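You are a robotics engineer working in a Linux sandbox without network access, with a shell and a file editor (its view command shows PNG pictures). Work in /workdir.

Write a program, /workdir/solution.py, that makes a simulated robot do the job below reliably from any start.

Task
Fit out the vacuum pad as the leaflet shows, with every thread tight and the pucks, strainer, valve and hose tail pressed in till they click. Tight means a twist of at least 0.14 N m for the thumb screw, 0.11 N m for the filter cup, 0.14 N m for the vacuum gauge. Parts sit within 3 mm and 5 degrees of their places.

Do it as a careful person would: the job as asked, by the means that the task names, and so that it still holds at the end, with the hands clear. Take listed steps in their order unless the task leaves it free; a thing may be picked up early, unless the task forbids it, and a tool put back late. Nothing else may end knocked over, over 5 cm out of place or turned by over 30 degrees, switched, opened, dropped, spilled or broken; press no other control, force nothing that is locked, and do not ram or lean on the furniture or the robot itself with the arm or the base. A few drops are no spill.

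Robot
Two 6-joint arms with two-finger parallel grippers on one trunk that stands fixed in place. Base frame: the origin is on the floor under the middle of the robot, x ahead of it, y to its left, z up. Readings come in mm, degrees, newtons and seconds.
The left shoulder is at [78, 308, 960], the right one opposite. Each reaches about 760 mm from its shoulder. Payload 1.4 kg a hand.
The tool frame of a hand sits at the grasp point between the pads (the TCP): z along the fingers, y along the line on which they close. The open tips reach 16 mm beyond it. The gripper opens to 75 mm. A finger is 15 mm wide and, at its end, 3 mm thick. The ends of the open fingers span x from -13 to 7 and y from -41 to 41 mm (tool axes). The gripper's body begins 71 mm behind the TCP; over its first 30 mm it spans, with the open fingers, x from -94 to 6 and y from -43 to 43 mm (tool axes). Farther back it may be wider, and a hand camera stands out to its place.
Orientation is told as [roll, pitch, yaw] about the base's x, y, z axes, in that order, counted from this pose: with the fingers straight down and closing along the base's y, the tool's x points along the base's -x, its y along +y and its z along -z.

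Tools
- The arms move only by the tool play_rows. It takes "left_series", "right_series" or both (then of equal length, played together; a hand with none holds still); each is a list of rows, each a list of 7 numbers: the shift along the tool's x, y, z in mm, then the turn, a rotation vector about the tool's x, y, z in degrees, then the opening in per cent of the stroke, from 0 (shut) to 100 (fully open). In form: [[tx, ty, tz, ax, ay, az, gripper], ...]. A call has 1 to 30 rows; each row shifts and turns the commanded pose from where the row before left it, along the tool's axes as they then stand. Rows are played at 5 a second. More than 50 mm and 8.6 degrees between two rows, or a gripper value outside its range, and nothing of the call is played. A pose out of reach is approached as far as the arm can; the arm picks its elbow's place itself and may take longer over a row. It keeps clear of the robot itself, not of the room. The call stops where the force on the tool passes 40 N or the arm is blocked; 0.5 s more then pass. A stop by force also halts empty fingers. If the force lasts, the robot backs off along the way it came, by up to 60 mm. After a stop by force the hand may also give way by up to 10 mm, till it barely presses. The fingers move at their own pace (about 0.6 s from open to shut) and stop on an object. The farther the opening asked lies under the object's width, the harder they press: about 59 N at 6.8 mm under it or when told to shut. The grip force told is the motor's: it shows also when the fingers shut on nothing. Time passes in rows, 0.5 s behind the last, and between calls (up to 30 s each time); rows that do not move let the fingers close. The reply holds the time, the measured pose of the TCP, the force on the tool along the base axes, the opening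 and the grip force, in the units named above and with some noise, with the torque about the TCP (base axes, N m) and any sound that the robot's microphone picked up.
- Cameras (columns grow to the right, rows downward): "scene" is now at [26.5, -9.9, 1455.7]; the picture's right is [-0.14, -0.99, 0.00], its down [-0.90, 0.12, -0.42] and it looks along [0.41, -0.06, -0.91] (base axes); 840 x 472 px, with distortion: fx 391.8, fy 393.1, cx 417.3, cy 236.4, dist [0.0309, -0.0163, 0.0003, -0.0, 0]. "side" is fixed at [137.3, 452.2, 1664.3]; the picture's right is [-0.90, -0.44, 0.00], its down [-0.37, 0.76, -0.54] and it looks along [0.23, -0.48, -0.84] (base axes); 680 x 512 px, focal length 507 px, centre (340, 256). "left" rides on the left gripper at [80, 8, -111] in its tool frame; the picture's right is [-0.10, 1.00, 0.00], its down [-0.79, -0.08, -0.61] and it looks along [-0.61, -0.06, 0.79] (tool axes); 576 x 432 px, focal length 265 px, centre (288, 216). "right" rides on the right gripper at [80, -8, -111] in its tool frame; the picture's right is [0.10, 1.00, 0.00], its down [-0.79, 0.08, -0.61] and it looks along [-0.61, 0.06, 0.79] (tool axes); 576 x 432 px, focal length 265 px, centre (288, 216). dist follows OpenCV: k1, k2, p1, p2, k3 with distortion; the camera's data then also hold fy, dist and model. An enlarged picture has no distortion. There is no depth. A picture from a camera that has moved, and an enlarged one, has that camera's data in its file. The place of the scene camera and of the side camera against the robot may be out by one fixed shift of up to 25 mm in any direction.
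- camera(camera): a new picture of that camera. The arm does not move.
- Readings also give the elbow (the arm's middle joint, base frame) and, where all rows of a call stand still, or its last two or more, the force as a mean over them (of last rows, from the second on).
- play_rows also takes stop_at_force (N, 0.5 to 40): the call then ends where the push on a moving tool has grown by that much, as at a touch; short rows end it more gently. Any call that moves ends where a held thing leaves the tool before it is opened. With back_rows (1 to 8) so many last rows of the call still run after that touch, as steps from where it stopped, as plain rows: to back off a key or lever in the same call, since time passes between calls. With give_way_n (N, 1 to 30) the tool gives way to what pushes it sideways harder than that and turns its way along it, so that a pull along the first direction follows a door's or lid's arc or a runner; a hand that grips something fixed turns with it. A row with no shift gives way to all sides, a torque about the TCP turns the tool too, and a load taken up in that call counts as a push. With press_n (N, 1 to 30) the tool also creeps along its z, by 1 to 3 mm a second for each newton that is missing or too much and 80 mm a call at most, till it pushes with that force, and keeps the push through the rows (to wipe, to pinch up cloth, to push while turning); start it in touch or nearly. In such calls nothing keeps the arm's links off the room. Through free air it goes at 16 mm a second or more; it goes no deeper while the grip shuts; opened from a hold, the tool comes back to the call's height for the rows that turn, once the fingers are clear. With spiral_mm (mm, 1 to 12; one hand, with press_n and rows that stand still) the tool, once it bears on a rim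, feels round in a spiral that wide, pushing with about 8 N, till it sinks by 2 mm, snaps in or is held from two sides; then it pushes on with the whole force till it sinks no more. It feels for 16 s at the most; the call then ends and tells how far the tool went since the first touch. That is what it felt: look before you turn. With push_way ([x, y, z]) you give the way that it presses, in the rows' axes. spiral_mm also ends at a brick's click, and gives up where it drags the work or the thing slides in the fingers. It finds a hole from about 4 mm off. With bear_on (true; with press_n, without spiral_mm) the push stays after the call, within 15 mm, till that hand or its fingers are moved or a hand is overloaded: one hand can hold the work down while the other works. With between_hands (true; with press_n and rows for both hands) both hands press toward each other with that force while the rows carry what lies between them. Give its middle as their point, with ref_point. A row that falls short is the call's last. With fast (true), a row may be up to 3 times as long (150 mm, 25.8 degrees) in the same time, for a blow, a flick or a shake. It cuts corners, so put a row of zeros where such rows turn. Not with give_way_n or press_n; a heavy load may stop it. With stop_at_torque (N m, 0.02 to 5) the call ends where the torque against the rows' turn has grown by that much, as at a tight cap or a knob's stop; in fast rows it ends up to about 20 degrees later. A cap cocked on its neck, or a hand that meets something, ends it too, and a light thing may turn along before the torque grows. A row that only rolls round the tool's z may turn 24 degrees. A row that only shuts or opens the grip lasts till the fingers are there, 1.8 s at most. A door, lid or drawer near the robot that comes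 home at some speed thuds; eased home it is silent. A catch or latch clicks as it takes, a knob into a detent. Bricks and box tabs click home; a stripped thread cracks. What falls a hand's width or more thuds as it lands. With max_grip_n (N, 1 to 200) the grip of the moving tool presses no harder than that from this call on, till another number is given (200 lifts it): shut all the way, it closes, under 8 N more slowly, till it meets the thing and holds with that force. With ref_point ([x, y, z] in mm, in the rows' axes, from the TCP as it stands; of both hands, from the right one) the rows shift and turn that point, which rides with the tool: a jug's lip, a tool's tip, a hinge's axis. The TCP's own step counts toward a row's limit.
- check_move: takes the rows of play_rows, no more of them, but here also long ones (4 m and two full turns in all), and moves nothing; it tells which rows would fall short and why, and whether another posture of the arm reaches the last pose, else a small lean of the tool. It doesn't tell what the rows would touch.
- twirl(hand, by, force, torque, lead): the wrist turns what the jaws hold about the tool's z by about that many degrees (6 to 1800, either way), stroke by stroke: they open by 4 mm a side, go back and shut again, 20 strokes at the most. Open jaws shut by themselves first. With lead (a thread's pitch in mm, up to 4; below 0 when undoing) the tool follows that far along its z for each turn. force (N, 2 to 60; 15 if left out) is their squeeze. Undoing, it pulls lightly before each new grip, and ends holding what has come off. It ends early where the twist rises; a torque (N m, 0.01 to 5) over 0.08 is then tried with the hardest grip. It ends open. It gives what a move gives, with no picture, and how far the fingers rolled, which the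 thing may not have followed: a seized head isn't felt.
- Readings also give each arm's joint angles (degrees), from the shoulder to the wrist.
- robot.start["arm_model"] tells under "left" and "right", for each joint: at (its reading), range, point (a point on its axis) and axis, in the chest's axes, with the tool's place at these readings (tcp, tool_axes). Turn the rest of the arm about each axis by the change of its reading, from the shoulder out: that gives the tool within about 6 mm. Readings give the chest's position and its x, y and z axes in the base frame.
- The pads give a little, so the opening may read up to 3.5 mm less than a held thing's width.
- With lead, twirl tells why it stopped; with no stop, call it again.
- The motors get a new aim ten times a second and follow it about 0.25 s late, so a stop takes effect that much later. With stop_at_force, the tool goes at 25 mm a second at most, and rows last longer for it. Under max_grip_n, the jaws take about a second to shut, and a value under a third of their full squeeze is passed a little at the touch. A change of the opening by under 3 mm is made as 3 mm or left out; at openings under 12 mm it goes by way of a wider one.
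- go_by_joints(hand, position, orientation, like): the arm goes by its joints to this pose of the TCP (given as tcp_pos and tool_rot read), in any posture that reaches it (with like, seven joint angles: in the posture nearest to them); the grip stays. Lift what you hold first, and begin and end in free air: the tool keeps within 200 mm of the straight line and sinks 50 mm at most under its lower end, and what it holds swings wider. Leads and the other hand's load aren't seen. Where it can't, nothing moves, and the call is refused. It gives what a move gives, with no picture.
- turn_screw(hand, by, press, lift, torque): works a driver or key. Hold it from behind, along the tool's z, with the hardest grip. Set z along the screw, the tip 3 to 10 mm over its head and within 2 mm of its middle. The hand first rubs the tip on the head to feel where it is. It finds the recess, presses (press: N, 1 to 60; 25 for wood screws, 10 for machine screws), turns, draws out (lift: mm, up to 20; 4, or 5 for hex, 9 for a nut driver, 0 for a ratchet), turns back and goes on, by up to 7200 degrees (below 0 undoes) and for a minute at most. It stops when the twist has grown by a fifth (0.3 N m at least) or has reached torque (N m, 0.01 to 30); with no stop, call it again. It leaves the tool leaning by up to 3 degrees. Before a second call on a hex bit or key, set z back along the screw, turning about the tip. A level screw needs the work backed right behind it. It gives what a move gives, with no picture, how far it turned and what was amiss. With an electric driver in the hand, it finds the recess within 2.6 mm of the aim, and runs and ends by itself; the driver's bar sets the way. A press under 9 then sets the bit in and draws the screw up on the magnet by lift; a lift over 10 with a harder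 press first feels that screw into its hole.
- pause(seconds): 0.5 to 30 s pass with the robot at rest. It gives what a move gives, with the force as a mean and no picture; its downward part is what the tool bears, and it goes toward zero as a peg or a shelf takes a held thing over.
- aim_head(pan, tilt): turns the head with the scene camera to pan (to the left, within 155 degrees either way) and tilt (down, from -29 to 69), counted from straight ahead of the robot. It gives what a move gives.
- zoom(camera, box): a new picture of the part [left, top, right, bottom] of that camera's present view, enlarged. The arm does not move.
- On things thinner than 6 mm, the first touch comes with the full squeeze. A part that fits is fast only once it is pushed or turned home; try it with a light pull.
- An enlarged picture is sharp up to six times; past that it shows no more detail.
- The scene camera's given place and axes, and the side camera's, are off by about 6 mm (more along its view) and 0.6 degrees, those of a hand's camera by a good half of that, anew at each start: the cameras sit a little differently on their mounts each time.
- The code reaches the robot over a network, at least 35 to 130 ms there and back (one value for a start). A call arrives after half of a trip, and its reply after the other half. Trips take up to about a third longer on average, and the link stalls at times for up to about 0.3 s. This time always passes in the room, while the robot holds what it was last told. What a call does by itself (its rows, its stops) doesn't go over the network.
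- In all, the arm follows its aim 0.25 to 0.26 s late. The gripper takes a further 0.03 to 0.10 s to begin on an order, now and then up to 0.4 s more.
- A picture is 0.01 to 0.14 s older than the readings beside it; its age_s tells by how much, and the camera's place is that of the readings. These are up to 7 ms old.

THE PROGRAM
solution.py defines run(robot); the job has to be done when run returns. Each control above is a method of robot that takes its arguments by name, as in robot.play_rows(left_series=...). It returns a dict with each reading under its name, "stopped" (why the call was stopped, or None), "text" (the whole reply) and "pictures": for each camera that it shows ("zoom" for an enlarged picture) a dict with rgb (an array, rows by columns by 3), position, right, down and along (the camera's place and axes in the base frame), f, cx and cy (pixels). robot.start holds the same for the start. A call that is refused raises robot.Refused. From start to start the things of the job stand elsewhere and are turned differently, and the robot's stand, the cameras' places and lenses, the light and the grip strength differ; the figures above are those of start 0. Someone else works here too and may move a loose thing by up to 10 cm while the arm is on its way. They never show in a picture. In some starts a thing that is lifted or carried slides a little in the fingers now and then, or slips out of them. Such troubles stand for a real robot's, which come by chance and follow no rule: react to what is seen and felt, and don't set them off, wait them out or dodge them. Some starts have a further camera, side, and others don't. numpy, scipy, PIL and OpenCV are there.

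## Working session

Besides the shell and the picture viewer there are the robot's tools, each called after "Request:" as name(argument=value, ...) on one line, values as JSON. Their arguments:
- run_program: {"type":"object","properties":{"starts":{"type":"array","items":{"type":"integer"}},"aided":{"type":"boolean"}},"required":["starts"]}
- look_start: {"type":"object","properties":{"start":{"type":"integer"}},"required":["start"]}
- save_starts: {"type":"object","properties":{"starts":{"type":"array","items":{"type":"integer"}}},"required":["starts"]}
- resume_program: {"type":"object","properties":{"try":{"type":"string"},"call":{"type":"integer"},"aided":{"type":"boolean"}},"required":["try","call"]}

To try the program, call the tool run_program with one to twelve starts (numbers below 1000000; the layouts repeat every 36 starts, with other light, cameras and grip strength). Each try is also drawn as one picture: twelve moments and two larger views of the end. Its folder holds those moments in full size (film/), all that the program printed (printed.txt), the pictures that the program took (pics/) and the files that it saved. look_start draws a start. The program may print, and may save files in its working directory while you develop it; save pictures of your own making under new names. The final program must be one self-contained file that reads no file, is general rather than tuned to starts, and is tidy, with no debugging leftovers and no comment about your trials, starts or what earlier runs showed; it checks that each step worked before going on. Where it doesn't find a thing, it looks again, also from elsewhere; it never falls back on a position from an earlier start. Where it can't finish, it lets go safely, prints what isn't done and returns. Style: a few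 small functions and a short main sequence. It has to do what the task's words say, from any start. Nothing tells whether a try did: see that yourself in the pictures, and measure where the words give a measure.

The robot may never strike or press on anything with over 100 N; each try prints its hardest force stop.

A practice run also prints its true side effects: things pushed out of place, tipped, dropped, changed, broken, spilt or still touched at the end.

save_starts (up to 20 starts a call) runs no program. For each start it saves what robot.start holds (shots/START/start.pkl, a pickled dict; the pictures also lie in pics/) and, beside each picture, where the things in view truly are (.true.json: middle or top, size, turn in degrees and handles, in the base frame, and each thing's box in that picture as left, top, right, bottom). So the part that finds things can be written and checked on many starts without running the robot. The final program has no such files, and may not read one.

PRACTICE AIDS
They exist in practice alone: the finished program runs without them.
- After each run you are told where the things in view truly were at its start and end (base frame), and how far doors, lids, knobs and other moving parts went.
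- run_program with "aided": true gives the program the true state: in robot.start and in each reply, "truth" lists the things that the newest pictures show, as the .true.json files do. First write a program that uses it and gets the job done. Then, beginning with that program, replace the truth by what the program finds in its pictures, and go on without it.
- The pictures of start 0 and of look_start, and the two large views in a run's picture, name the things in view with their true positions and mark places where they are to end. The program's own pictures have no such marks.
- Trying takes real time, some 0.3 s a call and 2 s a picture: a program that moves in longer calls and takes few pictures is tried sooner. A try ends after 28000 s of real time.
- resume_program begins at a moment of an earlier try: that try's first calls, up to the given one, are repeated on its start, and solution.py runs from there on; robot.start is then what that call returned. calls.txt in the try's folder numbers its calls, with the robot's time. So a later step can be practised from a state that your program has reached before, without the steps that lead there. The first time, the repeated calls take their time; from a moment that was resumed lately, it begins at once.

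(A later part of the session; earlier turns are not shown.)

```bash
cd /workdir; cat src/h_skills.py
```

```text
# ---------------------------------------------------------------- taking and laying down

SQUEEZE = {"cup": 24, "cartridge": 30}  # newtons; all else takes the full grip
LEEWAY = 3  # by how much a grip may have turned out deeper than planned


def one_grip(hand):
    """The grip that a hand has on its part."""
    return Grips(inv(hand.hold)[None], np.array([hand.width]), np.zeros(1))


def shove(bench, thing, push):
    """Slide a part over the table with the shut fingers, in stretches so short that nothing heavy gives way."""
    hand, heading = push.hand, unit(push.shift)
    note("shove", thing.kind, hand.name, push.cost, push.shift, "tilt", angle_between(push.tool[:3, 2], -Z))  # DEBUG
    bench.use(hand)
    hand.travel(pose(HOVER * Z) @ push.tool, bench.relief(), 0)
    hand.line(pose(14 * Z) @ push.tool)
    hand.settle(push.tool, 2.5)
    for distance in np.arange(7, norm(push.shift) + 8, 10):
        hand.line(pose(distance * heading) @ push.tool, 3, push=0.5 * WEIGHTS.get(thing.kind, 0) * heading, rest=0)
        gone = (hand.pose() - push.tool)[:3, 3] @ heading
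        note("  gone", distance, (hand.pose() - push.tool)[:3, 3], hand.reading("ft_force"))  # DEBUG
        if gone < distance - 18:
            break
    thing.T = pose(max(gone - 7, 0) * heading) @ thing.T
    hand.line(pose(-4 * heading) @ hand.pose(), 4, rest=0)
    hand.line(pose(HOVER * Z) @ hand.pose(), 10)


def plan_grasp(bench, thing, route):
    """A grasp on a part; one that lies too awkwardly for that is shoved elsewhere instead."""
    grasp = route.grasp(thing, bench.relief(thing), bench.random)
    if grasp and grasp.effort + 5 * bench.misses < 15:
        return grasp
    push = route.push(thing, bench.relief(), bench.bounds, bench.random)
    note("awkward", grasp and grasp.effort, push and push.cost, route.prospects(thing, np.zeros((1, 3))))  # DEBUG
    if push and not (grasp and push.cost > grasp.effort + 5 * bench.misses):
        shove(bench, thing, push)
        bench.misses = 0
        raise Trouble(f"the {thing.kind} had to be shoved")
    if not grasp:
        raise Trouble(f"there is no way to take the {thing.kind}")
    return grasp


def take(bench, thing, route):
    """Pick up a loose part in a way that suits its route; returns the hand."""
    grasp = route.grasp(thing, bench.relief(thing), bench.random)
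    bench.inspect(grasp.hand if grasp else bench.nearest_hand(thing.middle()), thing)
    for _ in range(4):
        grasp = plan_grasp(bench, thing, route)
        hand, before = grasp.hand, squared(thing)
        note("take", thing.kind, hand.name, grasp.cost, grasp.effort, "tilt", angle_between(grasp.tool[:3, 2], -Z), grasp.width, grasp.opening)  # DEBUG
        bench.use(hand)
        hand.travel(hover(grasp.tool), bench.relief(), min(grasp.opening, 75))
        view = hand.look(thing.middle(), thing.shape.radius + 15)
        poses = thing.T @ turn(X, [0, 16, -16] if norm(gap(thing.T, before)) > 10 else [0])
        seen = locate(view, thing.kind, poses, 10, bench.around(hand, thing), (3, 3, 0.8, 1.5, 1.5, 3), 1)
        shot("hover", view, [seen], others=hand.fingers())  # DEBUG
        bench.confirm(thing, seen)
        tool = squared(thing) @ inv(before) @ grasp.tool
        if norm(gap(grasp.tool, tool) / [1, 1, 1, 4, 4, 4]) < 5:
            break
    hand.line(hover(tool, 14))
    hand.settle(tool)
    missed = gap(tool, hand.pose())
    width = hand.grip(0, SQUEEZE.get(thing.kind, 200)) if norm(missed[:3]) < 4 else 0
    note(" grip", width, missed)  # DEBUG
    if not -4 < width - grasp.width < 2:
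        hand.grip(min(grasp.opening, 75))
        hand.line(hover(tool))
        bench.misses += 1
        bench.doubted += [Thing(thing.kind, thing.T)] * (bench.misses > 1)
        raise Trouble(f"the fingers missed the {thing.kind}")
    hand.held, hand.width, hand.source = thing, grasp.width, hand.pose()
    hand.hold = inv(tool @ step(missed * [1, 0, 1, 0, 1, 0])) @ squared(thing)
    lift(hand)
    if "strip" in thing.kind:
        tell_side(hand, (width + hand.reading("grip_width")) / 2)
    bench.sight_held(hand, hand.look(thing.middle(), thing.shape.radius + 10))
    return hand


def lift(hand):
    """Raise the held part, or leave it where it is if a thread holds it there."""
    here = hand.pose()
    hand.line(hover(here, 14), 7)
    note(" lifted", (hand.pose() - here)[2, 3], hand.reading("ft_force"))  # DEBUG
    if hand.held.threaded and (hand.pose() - here)[2, 3] < 4:
        hand.line(here, 7)
        raise Trouble(f"the {let_go(hand).kind} is stuck")
    with contextlib.suppress(OutOfReach):
        hand.line(hover(here), 12)


def tell_side(hand, width):
    """A strip is a millimetre higher than wide, so the fingers' width tells which of its faces they hold."""
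    note(" strip width", width, hand.width)  # DEBUG
    if abs(hand.hold[1, 1]) < 0.95 and abs(hand.hold[1, 2]) < 0.95:
        return
    hand.width = 13 if width > 11.15 else 12
    if (hand.width == 13) != (abs(hand.hold[1, 2]) > 0.7):
        hand.hold = hand.hold @ turn(X, 90)
        hand.held.T = hand.pose() @ hand.hold


def let_go(hand):
    """Open the fingers a little and draw back."""
    here, thing = hand.pose(), hand.held
    hand.follow([here], rest=0)
    hand.held = None
    hand.grip(hand.width + 8)
    with contextlib.suppress(OutOfReach):
        hand.line(hover(here, 12), 8, rest=0)
        hand.line(hover(here))
    return thing


def tip_over(hand):
    """Bear a tilted strip's edge on the ground and draw the opening fingers out level, so that it falls toward them."""
    here = pose(-3 * Z) @ hand.pose()
    back = unit((hover(here) - here)[:3, 3] * [1, 1, 0])
    hand.line(here, 1.5, push=-2 * Z, rest=2)
    hand.play(hand.lead(pose(np.outer(np.arange(4, 29, 4), back)) @ here, -2 * Z), [0, 0] + [hand.width + 8] * 5)


def set_down(bench, hand, route):
    """Lay the held part on the spot from which its route goes on best."""
    costs, stop = route.by_stop(hand, one_grip(hand))
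    tool, rest = stop(0) if np.isfinite(costs[0]) else (pose(2 * Z) @ hand.source, hand.source @ hand.hold)
    note("set down", costs[0], tool[:3, 3], "tilt", angle_between(tool[:3, 2], -Z), angle_between((tool @ hand.hold)[:3, 2], Z))  # DEBUG
    hand.travel(hover(tool), route.relief)
    hand.line(hover(tool, 8))
    hand.settle(tool)
    held, resting = (carry(T, hand.held.shape.corners)[:, 2].min() for T in (tool @ hand.hold, rest))
    hand.line(pose((resting - held) * Z) @ tool, 1.5)
    if abs(tool[2, 1]) > 0.6:
        tip_over(hand)
    let_go(hand).T = rest


def fetch(bench, seat):
    """Get a part into a hand such that the hand can bring it to the seat; returns the hand."""
    kind = seat.kind
    for _ in range(5):
        dubious = [bench.dubious(thing) for thing in bench.loose if thing.kind == kind]
        if not dubious or (any(dubious) and bench.failures % 2):
            bench.scout(kind)
        things = [thing for thing in bench.loose if thing.kind == kind]
        things = [thing for thing in things if norm(thing.middle() - seat.pose(bench)[:3, 3]) < 25 + thing.shape.radius / 2] or things
        if len(things) > 1:
            route = bench.route(kind, seat.goal(bench))
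            grasps = [route.grasp(thing, bench.relief(thing), bench.random) for thing in things]
            things = [things[np.argmin([grasp.cost if grasp else np.inf for grasp in grasps])]]
        route = bench.route(kind, seat.goal(bench), things[0])
        hand = take(bench, things[0], route)
        straight = bench.route(kind, seat.goal(bench, LEEWAY)).straight(hand, one_grip(hand))[0][0]
        if straight < RESTAGE + 10 or straight < route.by_stop(hand, one_grip(hand))[0][0] + 3:
            return hand
        set_down(bench, hand, route)
    raise Trouble(f"no fitting grip on the {kind}")


# ---------------------------------------------------------------- fitting parts

class Seat:
    """Where a part belongs on its host, the height at which it meets its opening, and how it is put and made fast."""

    def __init__(self, kind, host, place, entry, put, fasten, yaw=0):
        self.kind, self.host, self.T = kind, host, pose(place) @ turn(Z, yaw)
        self.entry, self.put, self.fasten = entry, put, fasten
        self.ready = {"screw": 8, "cup": 10, "fence": 20}.get(kind, entry - 1.5 if entry else 5)  # the most that it stands up once put
        self.thing, self.done, self.redo = None, False, False

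    def pose(self, bench):
        return bench.host(self.host).T @ self.T

    def goal(self, bench, leeway=0):
        """The pose as far down as the fingers have to bring the part."""
        return self.pose(bench) @ pose(Z * (leeway + 2))


def take_aim(bench, hand, seat):
    bench.sight_work(hand, seat.host, seat.pose(bench)[:3, 3], max(80, SHAPES[seat.kind].radius + 20))


def arrive(bench, hand, seat, start):
    """Carry the held part to a start pose (in the seat's frame) and take aim there.

    Returns a function that gives the tool pose for any such pose, and one that tells the part's present one."""
    def tool_at(T):
        return seat.pose(bench) @ T @ spin @ inv(hand.hold)

    for _ in range(3):
        goal, hold = seat.goal(bench, LEEWAY), hand.hold
        costs, tool = bench.route(seat.kind, goal).straight(hand, one_grip(hand))
        if np.isinf(costs[0]):
            raise Trouble(f"the {seat.kind} lies badly in the fingers")
        spin = inv(goal) @ tool(0) @ hand.hold
        note("arrive", seat.kind, costs[0], "tilt", angle_between(tool(0)[:3, 2], -Z))  # DEBUG
        hand.travel(pose(22 * Z) @ tool_at(start), bench.relief())
        hand.line(tool_at(start))
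        take_aim(bench, hand, seat)
        if norm(gap(hold, hand.hold)[3:]) < 8:
            break
    return tool_at, lambda: gap(seat.pose(bench), hand.pose() @ hand.hold @ inv(spin))


def peck_in(bench, hand, seat):
    """Dip the part onto its opening, each time a little elsewhere, until it sinks in."""
    def dip(aim, *heights):
        hand.follow(tool_at(pose(np.outer(seat.entry + np.array(heights), Z)) @ aim))
        return offset()[:3] - seat.entry * Z

    landings = [-1.1, -1.1]
    for n in range(24):
        if n % 8 == 0:
            tool_at, offset = arrive(bench, hand, seat, pose((seat.entry + 12) * Z))
            centre = dip(np.eye(4), 13, 13, 10, 7, 4) * [-0.6, -0.6, 0]
            note("  dry", offset())  # DEBUG
        if n % 4 == 0:
            take_aim(bench, hand, seat)
        skew = np.sin(2.1 * n) * min(1, n / 6) * (seat.kind == "fence")
        aim = pose(centre + carry(turn(Z, 137.5 * n), (0.55 + n // 8 * 0.25) * np.sqrt(n % 8) * X)) @ turn(Z, skew)
        rim = sorted(landings)[-2]
        landings.append(dip(aim, 10, 10, 7, 4, 1, -2, -5)[2])
        note("  peck", aim[:2, 3] - centre[:2], offset()[:3] - seat.entry * Z, hand.reading("ft_force")[2])  # DEBUG
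        if landings[-1] < rim - 1.6 and dip(aim, -7, -9)[2] < rim - 3.4:
            break
    else:
        raise Trouble(f"the {seat.kind} does not find its hole")
    note("  sank", offset(), hand.reading("ft_force")[2])  # DEBUG
    hand.line(pose(-min(offset()[2] - 5, 25) * Z * (seat.kind == "cup")) @ hand.pose(), 3)
    stir(hand, (0, 2, 4, 5, 2, 0) if seat.fasten is screw_home else (0,))
    for aside in 2.5 * SPINS[np.arange(8) * 9 % 24, :3, 0]:
        if offset()[2] > seat.ready - 1.7 and seat.fasten is screw_home:
            dip(pose(aside) @ aim, *(offset()[2] - seat.entry + np.array([2.5, 2.5, 0, -3])))
            note("   jog", offset())  # DEBUG
    note("  down", offset(), hand.reading("ft_force")[2])  # DEBUG


def stir(hand, radii):
    """Circle with the held part under a light push, so that it drops as deep as it will."""
    centre = hand.pose()
    for radius in radii:
        centre[2, 3] = hand.pose()[2, 3] - 1
        hand.follow(pose(radius * SPINS[::3 if radius else 12, :3, 0]) @ centre, -2.5 * Z, rest=0)
        note("   stir", hand.pose()[:3, 3] - centre[:3, 3], hand.reading("ft_force")[2])  # DEBUG


def slide_in(bench, hand, seat):
    """Set the manifold on the pad's board and slide its nipple into the plate."""
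    tool_at, offset = arrive(bench, hand, seat, pose([0, -18, 14]))
    inward = seat.pose(bench)[:3, 1]
    for n in range(10):
        aside = 0.7 * (n // 2) * (-1) ** (n // 2)
        hand.settle(tool_at(pose([aside, -15, 1])))
        hand.line(tool_at(pose([aside, -15, 0])), push=-1.5 * Z)
        hand.line(tool_at(pose([aside, 0, 0])), 2, push=1.5 * inward - 1.5 * Z, rest=2)
        note("  slide", offset())  # DEBUG
        if offset()[1] > -8:
            hand.line(tool_at(pose(Y)), 2, push=4.5 * inward - 1.5 * Z, rest=3)
            note("  slide", offset())  # DEBUG
            return
    raise Trouble("the manifold's nipple does not find its hole")


def lay_in(bench, hand, seat):
    """Dip a corner of the strip into the groove, slide it against an end and a side, and lay it flat."""
    tool_at, offset = arrive(bench, hand, seat, pose(20 * Z))
    axes, place = seat.pose(bench)[:3, :3], seat.pose(bench)[:3, 3]
    short, slope = (4, 3) if seat.kind == "long strip" else (5.5, 9)

    def stance(ways, x, y, z, roll=0, pitch=0):
        corner = SHAPES[seat.kind].corners.max(0) * ways * [1, 1, -1]
        return tool_at(pose([x, y, z] * ways) @ about(corner, turn(Y, ways[0] * pitch) @ turn(X, -ways[1] * roll)))

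    def freedom(ways):
        tool, points = stance(ways, -short, -3, 1.5, 16, slope), hand_skin(hand.width)
        return min(hand.reach(tool)[1], 5, 1.5 * bench.relief().room(tool[None], points[points[:, 2] < -5])[0])

    def ease_to(push, *where):
        hand.line(stance(ways, *where), 1.5, 2, push=axes @ (push * ways * [1, 1, -1]), rest=2)
        note("  lay", where, np.append(offset()[:3] * ways, offset()[3:]), hand.reading("ft_force"))  # DEBUG
        return offset()[:3] * ways

    ways = np.where(np.array([(tool_at(np.eye(4))[:3, 3] - place) @ axes[:, 0], (arm_base(hand.side) - place) @ axes[:, 1], 1]) < 0, -1, 1)
    for attempt in range(4):
        ways = max(ways, ways * [1, -1, 1], key=freedom)
        note("  ways", ways, freedom(ways), freedom(ways * [1, -1, 1]))  # DEBUG
        hand.settle(stance(ways, 0, 0, 19))
        take_aim(bench, hand, seat)
        hand.line(stance(ways, -short, -3, 19, 16, slope), 6, rest=0)
        hand.settle(stance(ways, -short, -3, 7, 16, slope))
        if ease_to((0, 0, 1), -short, -3, 1.5, 16, slope)[2] < 12 + 0.7 * slope and ease_to((2, 0, 1), 0.5, -3, 1.5, 16, slope)[0] < 5:
            ease_to((1.5, 0, 2), 0.5, -3, 1.5, 16)
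            ease_to((0.5, 1.5, 2), 0.5, 0.5, 0.5, 16)
            ease_to((0, 1.5, 2.5), 0.5, 0.5, 0)
            for x, y in (-1, 0), (0, -1), (1, 0), (0, 1):
                ease_to((1.5 * x, 1.5 * y, 3), x, y, 0)
            if ease_to((0, 0, 4), 0, 0, 0)[2] < 2 + 0.5 * attempt:
                return seat.kind == "short strip" and leave_play(bench, hand, seat)
        hand.line(pose(18 * Z) @ hand.pose(), 5)
        ways[0] *= -1
    raise Trouble(f"the {seat.kind} does not go into the groove")


def leave_play(bench, hand, seat):
    """Slide the held strip against its neighbours at both ends, then bed it midway, where it bears on neither."""
    start, along = hand.pose(), seat.pose(bench)[:3, 0]
    middle = carry(inv(start), seat.pose(bench)[:3, 3])

    def slide(distance, push):
        hand.line(pose(distance * along + 2.5 * Z) @ start, 1.5, push=push * along, rest=2)
        if not push:
            hand.line(pose(distance * along) @ start, 1, push=-2 * Z, rest=2)
        take_aim(bench, hand, seat)
        note("  play", distance, push, carry(inv(seat.pose(bench)) @ hand.pose(), middle), (hand.pose() - start)[:3, 3] @ seat.pose(bench)[:3, :3])  # DEBUG
        return carry(inv(seat.pose(bench)) @ hand.pose(), middle)[0]

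    reached = [slide(-2.5, -2), slide(2.5, 2)]
    aim = np.mean(reached)
    for _ in range(6):
        reached.append(slide(aim, 0))
        off = reached[-1] - (min(reached) + max(reached)) / 2
        if abs(off) < 0.6:
            break
        aim -= 0.8 * off


def adopt(bench, seat, thing):
    """Count a loose part as standing on the seat."""
    bench.loose.remove(thing)
    bench.fitted.append(thing)
    seat.thing = thing


def unseat(bench, seat, reason):
    """Count the part on a seat as loose again, to be put anew."""
    bench.fitted.remove(seat.thing)
    bench.loose.append(seat.thing)
    seat.thing, seat.done, seat.redo = None, False, True
    raise Misfit(f"the {seat.kind} {reason}")


# how a rolled strip jams in the groove
WEDGED = pose([[0, -1.4, 1.7], [0, 1.4, 1.7], [0, -1.3, 3], [0, 1.3, 3], [0, 0, 2.3]]) @ turn(X, [21, -21, 33, -33, 45])


def seen_on_seat(view, kind, place, others):
    """A part as a view shows it on its seat, in which it may stand too high or askew."""
    if kind in ROUND:
        return locate(view, kind, place @ pose(np.outer(np.arange(0, 13, 2), Z)), 0.5, others, (0.4, 0.4, 4, 1.5, 1.5, 1))
    seen = locate(view, kind, place @ pose(np.outer([0, 5, 10] if kind == "fence" else [0], Z)), 3, others, (2, 1.5), 1)
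    rolled = locate(view, kind, place @ WEDGED, 3, others, (2, 1.5), 2) if "strip" in kind else seen
    return rolled if rolled.quality > seen.quality + 0.05 else seen


def behold(bench, hand, seat):
    """Look whether the part stands on its seat, first from where the hand is, if any; returns how far it is off (mm, degrees)."""
    thing, kind = seat.thing, seat.kind
    for again in False, True:
        if again or not hand or angle_between(carry(hand.pose(), hand.mount[:3, 3]) - thing.middle(), Z) > 50:
            hand = hand or bench.nearest_hand(thing.middle())
            bench.visit(hand, thing.middle(), thing.shape.radius)
        view = bench.sight_work(hand, seat.host, thing.middle(), max(70, thing.shape.radius + 20))
        seen = seen_on_seat(view, kind, seat.pose(bench), bench.around(hand, thing))
        off = gap(seat.pose(bench), seen.T)
        note("measure", kind, seen.quality, off)  # DEBUG
        shot("measure", view, [seen], others=bench.around(hand, thing), crop=(thing.middle(), thing.shape.radius + 20))  # DEBUG
        if seen.quality > (0.5 if "strip" in kind else 0.44) and norm(off[:2]) < 4.5 and off[2] < seat.ready:
            thing.T, thing.quality = seen.T, seen.quality
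            return off if abs(off[3]) < 15 else unseat(bench, seat, "is wedged")
    bench.upset = kind not in ROUND
    unseat(bench, seat, "is not on its seat")


def fingertip(bench, points, relief, slant=30):
    """The best hand and tool poses to have the shut fingertips at these points, in one attitude; or None."""
    leans = turn(np.array(list(itertools.product(range(-slant, slant + 1, 10), repeat=2))) @ [X, Y])
    attitude = (leans[:, None] @ SPINS).reshape(-1, 4, 4) @ pose(axes=DOWN)
    tips = carry(attitude, np.array([[6, 3, 16], [6, -3, 16], [-6, 3, 16], [-6, -3, 16]]))
    weights = np.exp(-tips[..., 2:] + tips[..., 2:].min(1, keepdims=True))
    lowest = (tips * weights).sum(1) / weights.sum(1) * [1, 1, 0] + tips[..., 2:].min(1) * Z
    tools = pose(np.array(points)[:, None] - lowest) @ attitude
    costs = np.array([sum(tool_costs(hand, pose(2 * Z) @ row, [0], relief) for row in tools) for hand in bench.hands])
    costs += 6 * np.array([[hand.parked] for hand in bench.hands]) + bench.random.uniform(0, 0.5, costs.shape)
    which, best = np.unravel_index(costs.argmin(), costs.shape)
    if not np.isfinite(costs.min()):
        raise Trouble("no way to get the fingertips there")
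    return bench.hands[which], tools[:, best]


def poke(bench, seat, spots, force):
    """Press on spots (in the seat's frame), up to the force or to a click; returns by how much each lies higher."""
    place, before = seat.pose(bench), bench.pad.T
    relief = Relief(bench.things(seat.thing) + [Thing(seat.kind, place)], bench.table)
    hand, tools = fingertip(bench, carry(place, np.array(spots)), relief)
    bench.use(hand)
    hand.travel(pose(35 * Z) @ tools[0], bench.relief(), 0)
    take_aim(bench, hand, seat)
    rise, rises = np.clip(gap(seat.pose(bench), seat.thing.T)[2], 0, 12), []

    def press(push):
        hand.follow([pose((hand.pose() - tool)[2, 3] * Z) @ tool], -push * Z, rest=2)
        note("  poke", push, hand.reading("ft_force"), hand.pose()[:3, 3] - tool[:3, 3])  # DEBUG

    for tool in bench.pad.T @ inv(before) @ tools:
        hand.line(pose((rise + 22) * Z) @ tool, rest=0)
        hand.settle(pose((rise + 6) * Z) @ tool)
        hand.line(pose((rise - 3) * Z) @ tool, 1.5)
        for push in np.linspace(0, force, int(force / 4) + 1)[1:]:
            if not bench.link.clicked:
                press(push)
        press(4)
        rises.append((hand.pose() - tool)[2, 3])
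        hand.line(pose((rise + 22) * Z) @ tool, rest=0)
    hand.line(pose(35 * Z) @ tool)
    hand.grip(50)
    note("stands", seat.kind, np.array(rises))  # DEBUG
    return np.array(rises)


def top_spots(seat):
    """Where to press on a part: its middle, or both ends of a long one."""
    length, _, top = seat.thing.shape.corners.max(0)
    return [(0, 0, top)] if seat.kind in ROUND else [(length - 15, 0, top), (15 - length, 0, top)]


def rest_home(bench, seat):
    off = gap(seat.pose(bench), seat.thing.T)
    if norm(off[:3]) > 2.6 or norm(off[3:]) > 3:
        unseat(bench, seat, "does not lie right")


def click_home(bench, seat):
    for _ in range(3):
        if not bench.link.clicked:
            poke(bench, seat, top_spots(seat), 33)
    if not bench.link.clicked:
        unseat(bench, seat, "does not click home")


def press_home(bench, seat):
    for _ in range(2):
        if abs(poke(bench, seat, top_spots(seat), 20)).max() < 3.2:
            return
    unseat(bench, seat, "does not go down")


def bed_home(bench, seat):
    """Press on both ends of a strip, and tell their heights against the plate beside it."""
    for _ in range(2):
        first, plate, last = poke(bench, seat, np.insert(top_spots(seat), 1, (0, -20, -1.5), 0), 8)
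        if min(first, last) - plate < -5:
            bench.upset = True
            unseat(bench, seat, "is not on its seat")
        if max(first, last) - plate < 2.6:
            return
    unseat(bench, seat, "does not go down")


SLIP_GRIP = {"screw": 45, "gauge": 24, "cup": 24}  # newtons, at which the fingers slip before the thread suffers
TIGHT = 0.24  # N m, as read with the wrist's friction in it


def turning_range(bench, seat):
    """The hand that can turn a seated part the farthest in one stroke, and its tool poses for that stroke.

    Where an upright hand does not reach well, it leans."""
    width, best = ROUND[seat.kind][0][1], (-np.inf, None, None)
    relief, top = bench.relief(seat.thing), seat.thing.shape.corners[:, 2].max()
    for hand, lean in itertools.product(bench.hands, (0, 15, 28)):
        tools = seat.pose(bench) @ turn(Z, np.arange(0, -720, -10)) @ pose((top - 4) * Z) @ turn(Y, -lean) @ pose(11 * Z, DOWN)
        margin = hand.reach(tools)[1]
        fine = (margin > 3) & (hand.reach(hover(tools, 30))[1] > 1) & (relief.room(tools, hand_skin(width, width + 8)) > 1)
        for first in range(36):
            count = np.argmin(np.append(fine[first:first + 21], False))
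            score = min(count, 6 + count / 2) + margin[first:first + count + 1].min().clip(0, 20) / 15 - 2 * hand.parked - lean / 3
            if count > 3 and score > best[0]:
                best = score, hand, tools[first:first + count]
    if best[1] is None:
        raise Trouble(f"there is no room to turn the {seat.kind}")
    return best[1:]


def stroke(hand, tools, push):
    """Turn through the tool poses bit by bit, until the part resists or the slipping fingers stray off it.

    Returns the index of the last pose, and the sign of tightness that showed: 0 for none, 1 for a clear one."""
    stride = 90 // hand.width
    for first in range(0, len(tools) - 1, stride):
        last = min(first + stride, len(tools) - 1)
        hand.follow(tools[last:first:-2][::-1], push, rest=0, fast=True)
        resisted, strayed = hand.reading("ft_torque")[2] > TIGHT, norm((hand.pose() - tools[last])[:2, 3]) > 6
        if resisted or strayed:
            return last, 1 if resisted else 0.5
    return last, 0


def twist(bench, seat, way, most):
    """Turn the part in (way 1) or out (way -1) by up to so many degrees; returns how far, whether it got tight, and the hand."""
    hand, tools = turning_range(bench, seat)
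    hand.width, before = ROUND[seat.kind][0][1], bench.pad.T
    bench.use(hand)
    hand.travel(hover(tools[::way][0], 30), bench.relief(), hand.width + 9)
    rise = behold(bench, hand, seat)[2]
    tools = pose(rise / 2 * Z) @ bench.pad.T @ inv(before) @ tools[::way]
    hand.settle(tools[0])
    reached = tightness = turned = 0
    note("strokes", hand.name, len(tools), way, "tilt", angle_between(tools[0][:3, 2], -Z))  # DEBUG
    while turned < most and tightness < 3:
        hand.play([hand.aim], [hand.width + 9])
        hand.follow(np.vstack([tools[reached::-2], tools[:1]]), fast=True)
        hand.grip(0, SLIP_GRIP[seat.kind] * (1 if way > 0 else 1.4))
        seat.thing.threaded = True
        reached, sign = stroke(hand, tools, -2.5 * Z * (way > 0))
        turned, tightness = turned + 10 * reached, tightness + sign if sign and way > 0 else 0
        note("  stroke", bench.link.reply["time"], reached, hand.reading("grip_width"), gap(tools[reached], hand.pose()), hand.reading("ft_torque")[2], tightness)  # DEBUG
    let_go(hand)
    return turned, tightness >= 3, hand


def screw_home(bench, seat):
    """Turn the part in till it is tight, and out again if it got tight before it was down."""
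    turned, tight, hand = twist(bench, seat, 1, 3200)
    if not tight:
        unseat(bench, seat, "does not get tight")
    if behold(bench, hand, seat)[2] > 2.2 and turned < 800:
        twist(bench, seat, -1, turned + 200)
        raise Trouble(f"the {seat.kind} got tight before it was down")


def free_run(bench, thing, margin):
    """How far the pad may be drawn toward the robot before it comes within a margin (mm) of a loose part."""
    runs = np.arange(0, 200, 5)
    points = carry(inv(bench.pad.T), carry(thing.T, thing.shape.skin) + runs[:, None, None] * X) - bench.pad.shape.middle
    met = (abs(points) < np.ptp(bench.pad.shape.corners, axis=0) / 2 + margin)[..., :2].all(-1).any(-1)
    return runs[met].min(initial=999)


def wanted_pull(bench):
    """How far the pad is to come toward the robot for the arms to reach its plate and screws; the table's edge sets a limit."""
    pull = max(bench.pad.T[0, 3] - 360, carry(bench.pad.T, bench.pad.shape.holes[-2:])[:, 0].max() - 410)
    pull = min(pull, carry(bench.pad.T, bench.pad.shape.corners)[:, 0].min() - bench.bounds[0, 0] + 85)
    return pull if pull > 20 else 0


def clear_away(bench, things):
    for thing in things:
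        route = bench.route(thing.kind, None, thing, keep_out=200)
        set_down(bench, take(bench, thing, route), route)


def clear_way(bench):
    """Move the parts that lie before the pad, or in the gaps beside it, to free spots."""
    pull, near = wanted_pull(bench), [thing for thing in bench.loose if thing.middle()[0] < bench.pad.middle()[0] + 20]
    clear_away(bench, [thing for thing in near if pull and free_run(bench, thing, 8) < pull + 10])


def draw_near(bench):
    """Pull the pad by its rim toward the robot."""
    pull = min(wanted_pull(bench), *(free_run(bench, thing, -4) - 10 for thing in bench.loose))
    if pull < 20:
        return
    rims = bench.pad.T @ pose([[-85.5, -25, 0], [85.5, -25, 0], [7, -70.7, 0], [7, 70.7, 0]]) @ turn(Z, [90, 90, 0, 0])
    tools = rims[rims[:, 0, 3].argmin()] @ HALF_TURNS[:2, None] @ turn(Y, np.arange(-20, 21, 10)) @ pose(12.5 * Z, DOWN)
    tools, relief = tools.reshape(-1, 4, 4), bench.relief()
    costs = np.array([tool_costs(hand, pose(8 * Z) @ tools, [17], relief) for hand in bench.hands])
    which, best = np.unravel_index(costs.argmin(), costs.shape)
    hand, grip = bench.hands[which], inv(bench.pad.T) @ tools[best]
    bench.use(hand)
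    hand.travel(hover(tools[best], 25), relief, 17)
    bench.sight_work(hand, "pad", tools[best][:3, 3], 100)
    hand.settle(hover(bench.pad.T @ grip, 7))
    hand.line(bench.pad.T @ grip, 2, push=-2 * Z)
    width, here = hand.grip(0, 30), hand.pose()
    if width > 4:
        hand.line(pose(-pull * X) @ here, 6, push=-10 * X)
    note("drag", pull, width, hand.pose()[:3, 3] - here[:3, 3])  # DEBUG
    bench.move_work(pose((hand.pose()[:3, 3] - here[:3, 3]) * [1, 1, 0]))
    hand.width = 9
    let_go(hand)
    bench.survey()
    if wanted_pull(bench) > 30:
        raise Trouble("the pad did not come near enough")
```

```bash
cd /workdir; cat src/i_main.py; cat dev/ph3.py; echo ------; cat dev/ph4.py; ls dev; ls runs | tail -30
```

```text
# ---------------------------------------------------------------- the job

def leaflet_steps():
    """The seats in the leaflet's order."""
    return [
        Seat("manifold", "pad", (0, -109, -17), 0, slide_in, rest_home),
        *(Seat("screw", "manifold", (x, -36, 6), 14, peck_in, screw_home) for x in (40, -40)),
        *(Seat("puck", "pad", (x, y, 0), 9, peck_in, click_home) for x, y in PUCK_HOLES),
        Seat("strainer", "pad", (0, 0, 0), 9, peck_in, click_home),
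        *(Seat("long strip", "pad", (0, 60 * way, 1.5), 0, lay_in, bed_home, yaw=90 - 90 * way) for way in (1, -1)),
        *(Seat("short strip", "pad", (75 * way, 0, 1.5), 0, lay_in, bed_home, yaw=-90 * way) for way in (1, -1)),
        Seat("fence", "pad", (114, 0, -17), 12, peck_in, press_home, yaw=90),
        Seat("cartridge", "manifold", (-28, 0, 30), 11, peck_in, press_home),
        Seat("cup", "manifold", (-28, 0, 24), 30, peck_in, screw_home),
        Seat("gauge", "manifold", (22, 0, 26.2), 8.8, peck_in, screw_home),
        Seat("hose tail", "manifold", (-67, 0, 24), 11, peck_in, click_home),
        Seat("valve", "manifold", (66.5, 0, 24), 11, peck_in, click_home),
    ]


def fit_part(bench, seat):
    """Bring a part onto its seat, unless it is there already, and make it fast."""
    strays = [thing for thing in bench.loose if thing.kind != seat.kind and not free_run(bench, thing, -12)]
    clear_away(bench, [thing for thing in strays if bench.failures % 4 == 3 or not bench.dubious(thing)])
    for thing in list(bench.loose):
        off = gap(seat.pose(bench) @ symmetries(seat.kind), thing.T)
        if thing.kind == seat.kind and not (seat.thing or seat.redo) and (abs(off) < [3, 3, seat.ready, 6, 6, 9]).all(1).any():
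            adopt(bench, seat, thing)
    if seat.thing is None:
        seat.redo = False
        hand = fetch(bench, seat)
        bench.link.clicked = False
        seat.put(bench, hand, seat)
        adopt(bench, seat, let_go(hand))
        behold(bench, hand, seat)
    else:
        behold(bench, None, seat)
    seat.fasten(bench, seat)
    seat.thing.T = seat.thing.T if seat.kind == "manifold" else seat.pose(bench)
    seat.done, bench.link.clicked = True, False


def review(bench, seats):
    """Look again at the strips and the fence, which only lie in their seats, and feel for those that look doubtful."""
    for seat in seats:
        if seat.done and seat.kind in ("long strip", "short strip", "fence"):
            with contextlib.suppress(Misfit):
                askew = (abs(behold(bench, None, seat)) > [2.6, 2, 1.7, 2.5, 1.4, 1]).any()
                if askew or ("strip" in seat.kind and seat.thing.quality < 0.78):
                    seat.fasten(bench, seat)
                seat.thing.T = seat.pose(bench)


def fit_all(bench, seats):
    """Fit the parts in their order, and again those that don't stay in place; returns the trouble that ends it, if any."""
    for _ in range(4):
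        for seat in seats:
            if not seat.done: note("=====", seats.index(seat), seat.kind, bench.link.reply["time"])  # DEBUG
            trouble = None if seat.done else persist(bench, fit_part, seat)
            if trouble:
                return trouble
        note("===== review", bench.link.reply["time"])  # DEBUG
        trouble = persist(bench, review, seats, tries=3)
        if all(seat.done for seat in seats):
            return None
    return trouble or "parts keep coming out of their seats"


def stand_back(bench):
    """Lay down what a hand still holds and get the hands clear."""
    for hand in bench.hands:
        if hand.held and abs(hand.reading("grip_width") - hand.width) < 4:
            with contextlib.suppress(OutOfReach):
                lift(hand)
            set_down(bench, hand, bench.route(hand.held.kind, None, keep_out=200))
        elif not hand.parked:
            hand.width = min(hand.reading("grip_width"), 60)
            with contextlib.suppress(Trouble):
                let_go(hand)
    for hand in bench.hands:
        hand.park(bench.relief())


def persist(bench, action, *arguments, tries=16):
    """Do something, looking anew and trying again after trouble; returns the last trouble if it can't be done."""
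    bench.misses = 0
    for hand in bench.hands:
        hand.setbacks = []
    for bench.failures in range(tries):
        try:
            if bench.upset:
                stand_back(bench)
                bench.survey()
            bench.upset = False
            return action(bench, *arguments)
        except (Trouble, ValueError, IndexError) as trouble:
            bench.upset, last = bench.upset or not isinstance(trouble, Misfit), trouble
            print(f"Trying again, as {trouble}")
            for hand in bench.hands:
                hand.setbacks += [hand.pose()] * (not hand.parked and not isinstance(trouble, Misfit))
            note("TROUBLE", trouble, bench.link.reply["time"])  # DEBUG
            if not isinstance(trouble, Trouble): note(__import__("traceback").format_exc())  # DEBUG
    return last


def get_ready(robot):
    """Find the work, with the head turned further ways if need be, and tie both arms to it; None if that fails."""
    for pan, tilt in (0, 56), (0, 48), (20, 56), (-20, 56):
        bench = Bench(robot)
        try:
            bench.open(pan, tilt)
            for hand, board in zip(bench.hands, bench.boards):
                bench.calibrate(hand, board)
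            return bench
        except Trouble as trouble:
            print(f"Looking again: {trouble}")


def run(robot):
    bench, seats = get_ready(robot), leaflet_steps()
    if bench is None:
        return print("Not done: the work could not be made out, so nothing is fitted")
    persist(bench, clear_way)
    persist(bench, draw_near, tries=3)
    sealed = [seat.kind for seat in seats].index("fence")
    trouble = fit_all(bench, seats[:sealed]) or fit_all(bench, seats)
    if trouble:
        print(f"Not done, because {trouble}:", ", ".join(seat.kind for seat in seats if not seat.done))
    persist(bench, stand_back, tries=3)
from ex import *
import glob,sys
def feats(f):
    v,things,others,_=load_shot(f); t=things[0]
    m=Matcher(v,t.shape,t.middle(),4)
    index,_,pixels,normals,weights=m.view.edges(t,others,True)
    u,w=np.clip(np.rint(pixels).astype(int),0,m.answers.shape[2]-1).T
    way=np.rint(np.arctan2(normals[:,1],normals[:,0])/np.pi*8).astype(int)%16
    a=m.answers[np.searchsorted(m.materials,t.shape.material[index]),way,w,u]+0.45
    if not len(a): return None
    D=turn(Z,np.arange(0,180,15))[:,:2,0]; W=weights*(D@normals.T)**4
    qd=(W@a)/np.maximum(W.sum(1),1e-6); qd2=(W@a+0.45*2)/(W.sum(1)+2)
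    mask=cover(v,[t],0)&~cover(v,[o for o in others if o.kind=='finger'],1)
    tone=tones(v)[mask]; fill=np.max([likeness(tone,x,False) for x in m.materials],0).mean() if len(tone) else 0
    return f,t.kind,(weights@a)/weights.sum(),weights.sum()/t.shape.radius,qd.min(),qd2.min(),W.sum(1).min(),fill
fs=sorted(glob.glob('../runs/073*/sh/*phantom.pkl'))+sorted(glob.glob('../runs/*/sh/*inspect.pkl'))+sorted(glob.glob('../runs/*/sh/*hover.pkl'))
k=int(sys.argv[1]); out=[]
for f in fs[k::2]:
    try: r=feats(f)
    except Exception as e: print(f,repr(e)); continue
    if r: out.append(r)
pickle.dump(out,open('ph3_%d.pkl'%k,'wb'))
------
import pickle,numpy as np
np.set_printoptions(precision=2,suppress=True,linewidth=220)
R=pickle.load(open('ph3_0.pkl','rb'))+pickle.load(open('ph3_1.pkl','rb'))
for kind in dict.fromkeys(r[1] for r in R):
    for lab in 'inspect','hover','phantom':
        A=np.array([r[2:] for r in R if r[1]==kind and lab in r[0]])
        if len(A): print('%-11s %-7s %3d'%(kind,lab,len(A)),*[n+str(np.percentile(A[:,k],[0,3,10,50] if lab!='phantom' else [0,50,90,100])) for n,k in (('q',0),('sh',1),('qd',3),('fill',5))])
__pycache__
a1.py
a2.py
cal.pkl
cal2.pkl
cal_1.0.pkl
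cal_1.0.pkl2
cal_2.2.pkl
cal_2.2.pkl2
ck
conv.py
cu.py
dbg.py
dims.py
drv_rollAC.py
ed.py
endpics.py
ex.py
ex_old.py
fg.py
final.py
final_055.py
final_061.py
final_068.py
final_071.py
fp.py
hr.py
kin.py
last_selfcontained.py
lf.py
lib.py
looks.py
ls.py
micro.py
p1.py
p2.py
p3.py
p4.py
p70.py
p71.py
p72.py
p_a.py
p_b.py
p_c.py
p_d.py
p_e.py
p_f.py
p_g.py
ph1.py
ph1_a.pkl
ph1_b.pkl
ph2.py
ph3.py
ph3_0.pkl
ph3_1.pkl
ph4.py
ph_a.txt
pk.py
probe.py
q1.py
q2.py
q3.py
q4.py
r1.py
r2.py
r3.py
r4.py
r5.py
r6.py
r7.py
r8.py
roll1.py
roll2.py
roll3.py
src_057
src_058
src_059
src_068
src_071
src_ctx10
src_ctx11
src_ctx12
src_ctx2
src_ctx4
src_ctx5
src_ctx6
src_ctx7
src_ctx8
src_ctx9
st1.py
st2.py
st3.py
sv0.pkl
sv1.pkl
sv10.pkl
sv11.pkl
sv2.pkl
sv3.pkl
sv4.pkl
sv5.pkl
sv6.pkl
sv7.pkl
sv8.pkl
sv9.pkl
t1.py
t10.py
t2.py
t3.py
t4.py
t5.py
t6.py
t7.py
t8.py
t9.py
truth.txt
u1.py
u2.py
u3.py
u4.py
u5.py
u6.py
u7.py
u8.py
u9.py
v1.py
v2.py
v3.py
v4.py
vis.py
w1.py
w2.py
w3.py
w4.py
w5.py
x1.py
x2.py
y1.py
y2.py
z1.py
z2.py
z3.py
z4.py
z5.py
z6.py
061_start30
061_start31
061_start32
061_start33
062_start32
063_start13
063_start32
064_start32
065_start13
065_start32
067_start13
067_start32
068_start34
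068_start35
068_start36
068_start37
069_start36
069_start37
070_start34
070_start36
071_start38
071_start39
071_start40
071_start41
072_start38
072_start41
073_start34
073_start36
073_start37
073_start38
```

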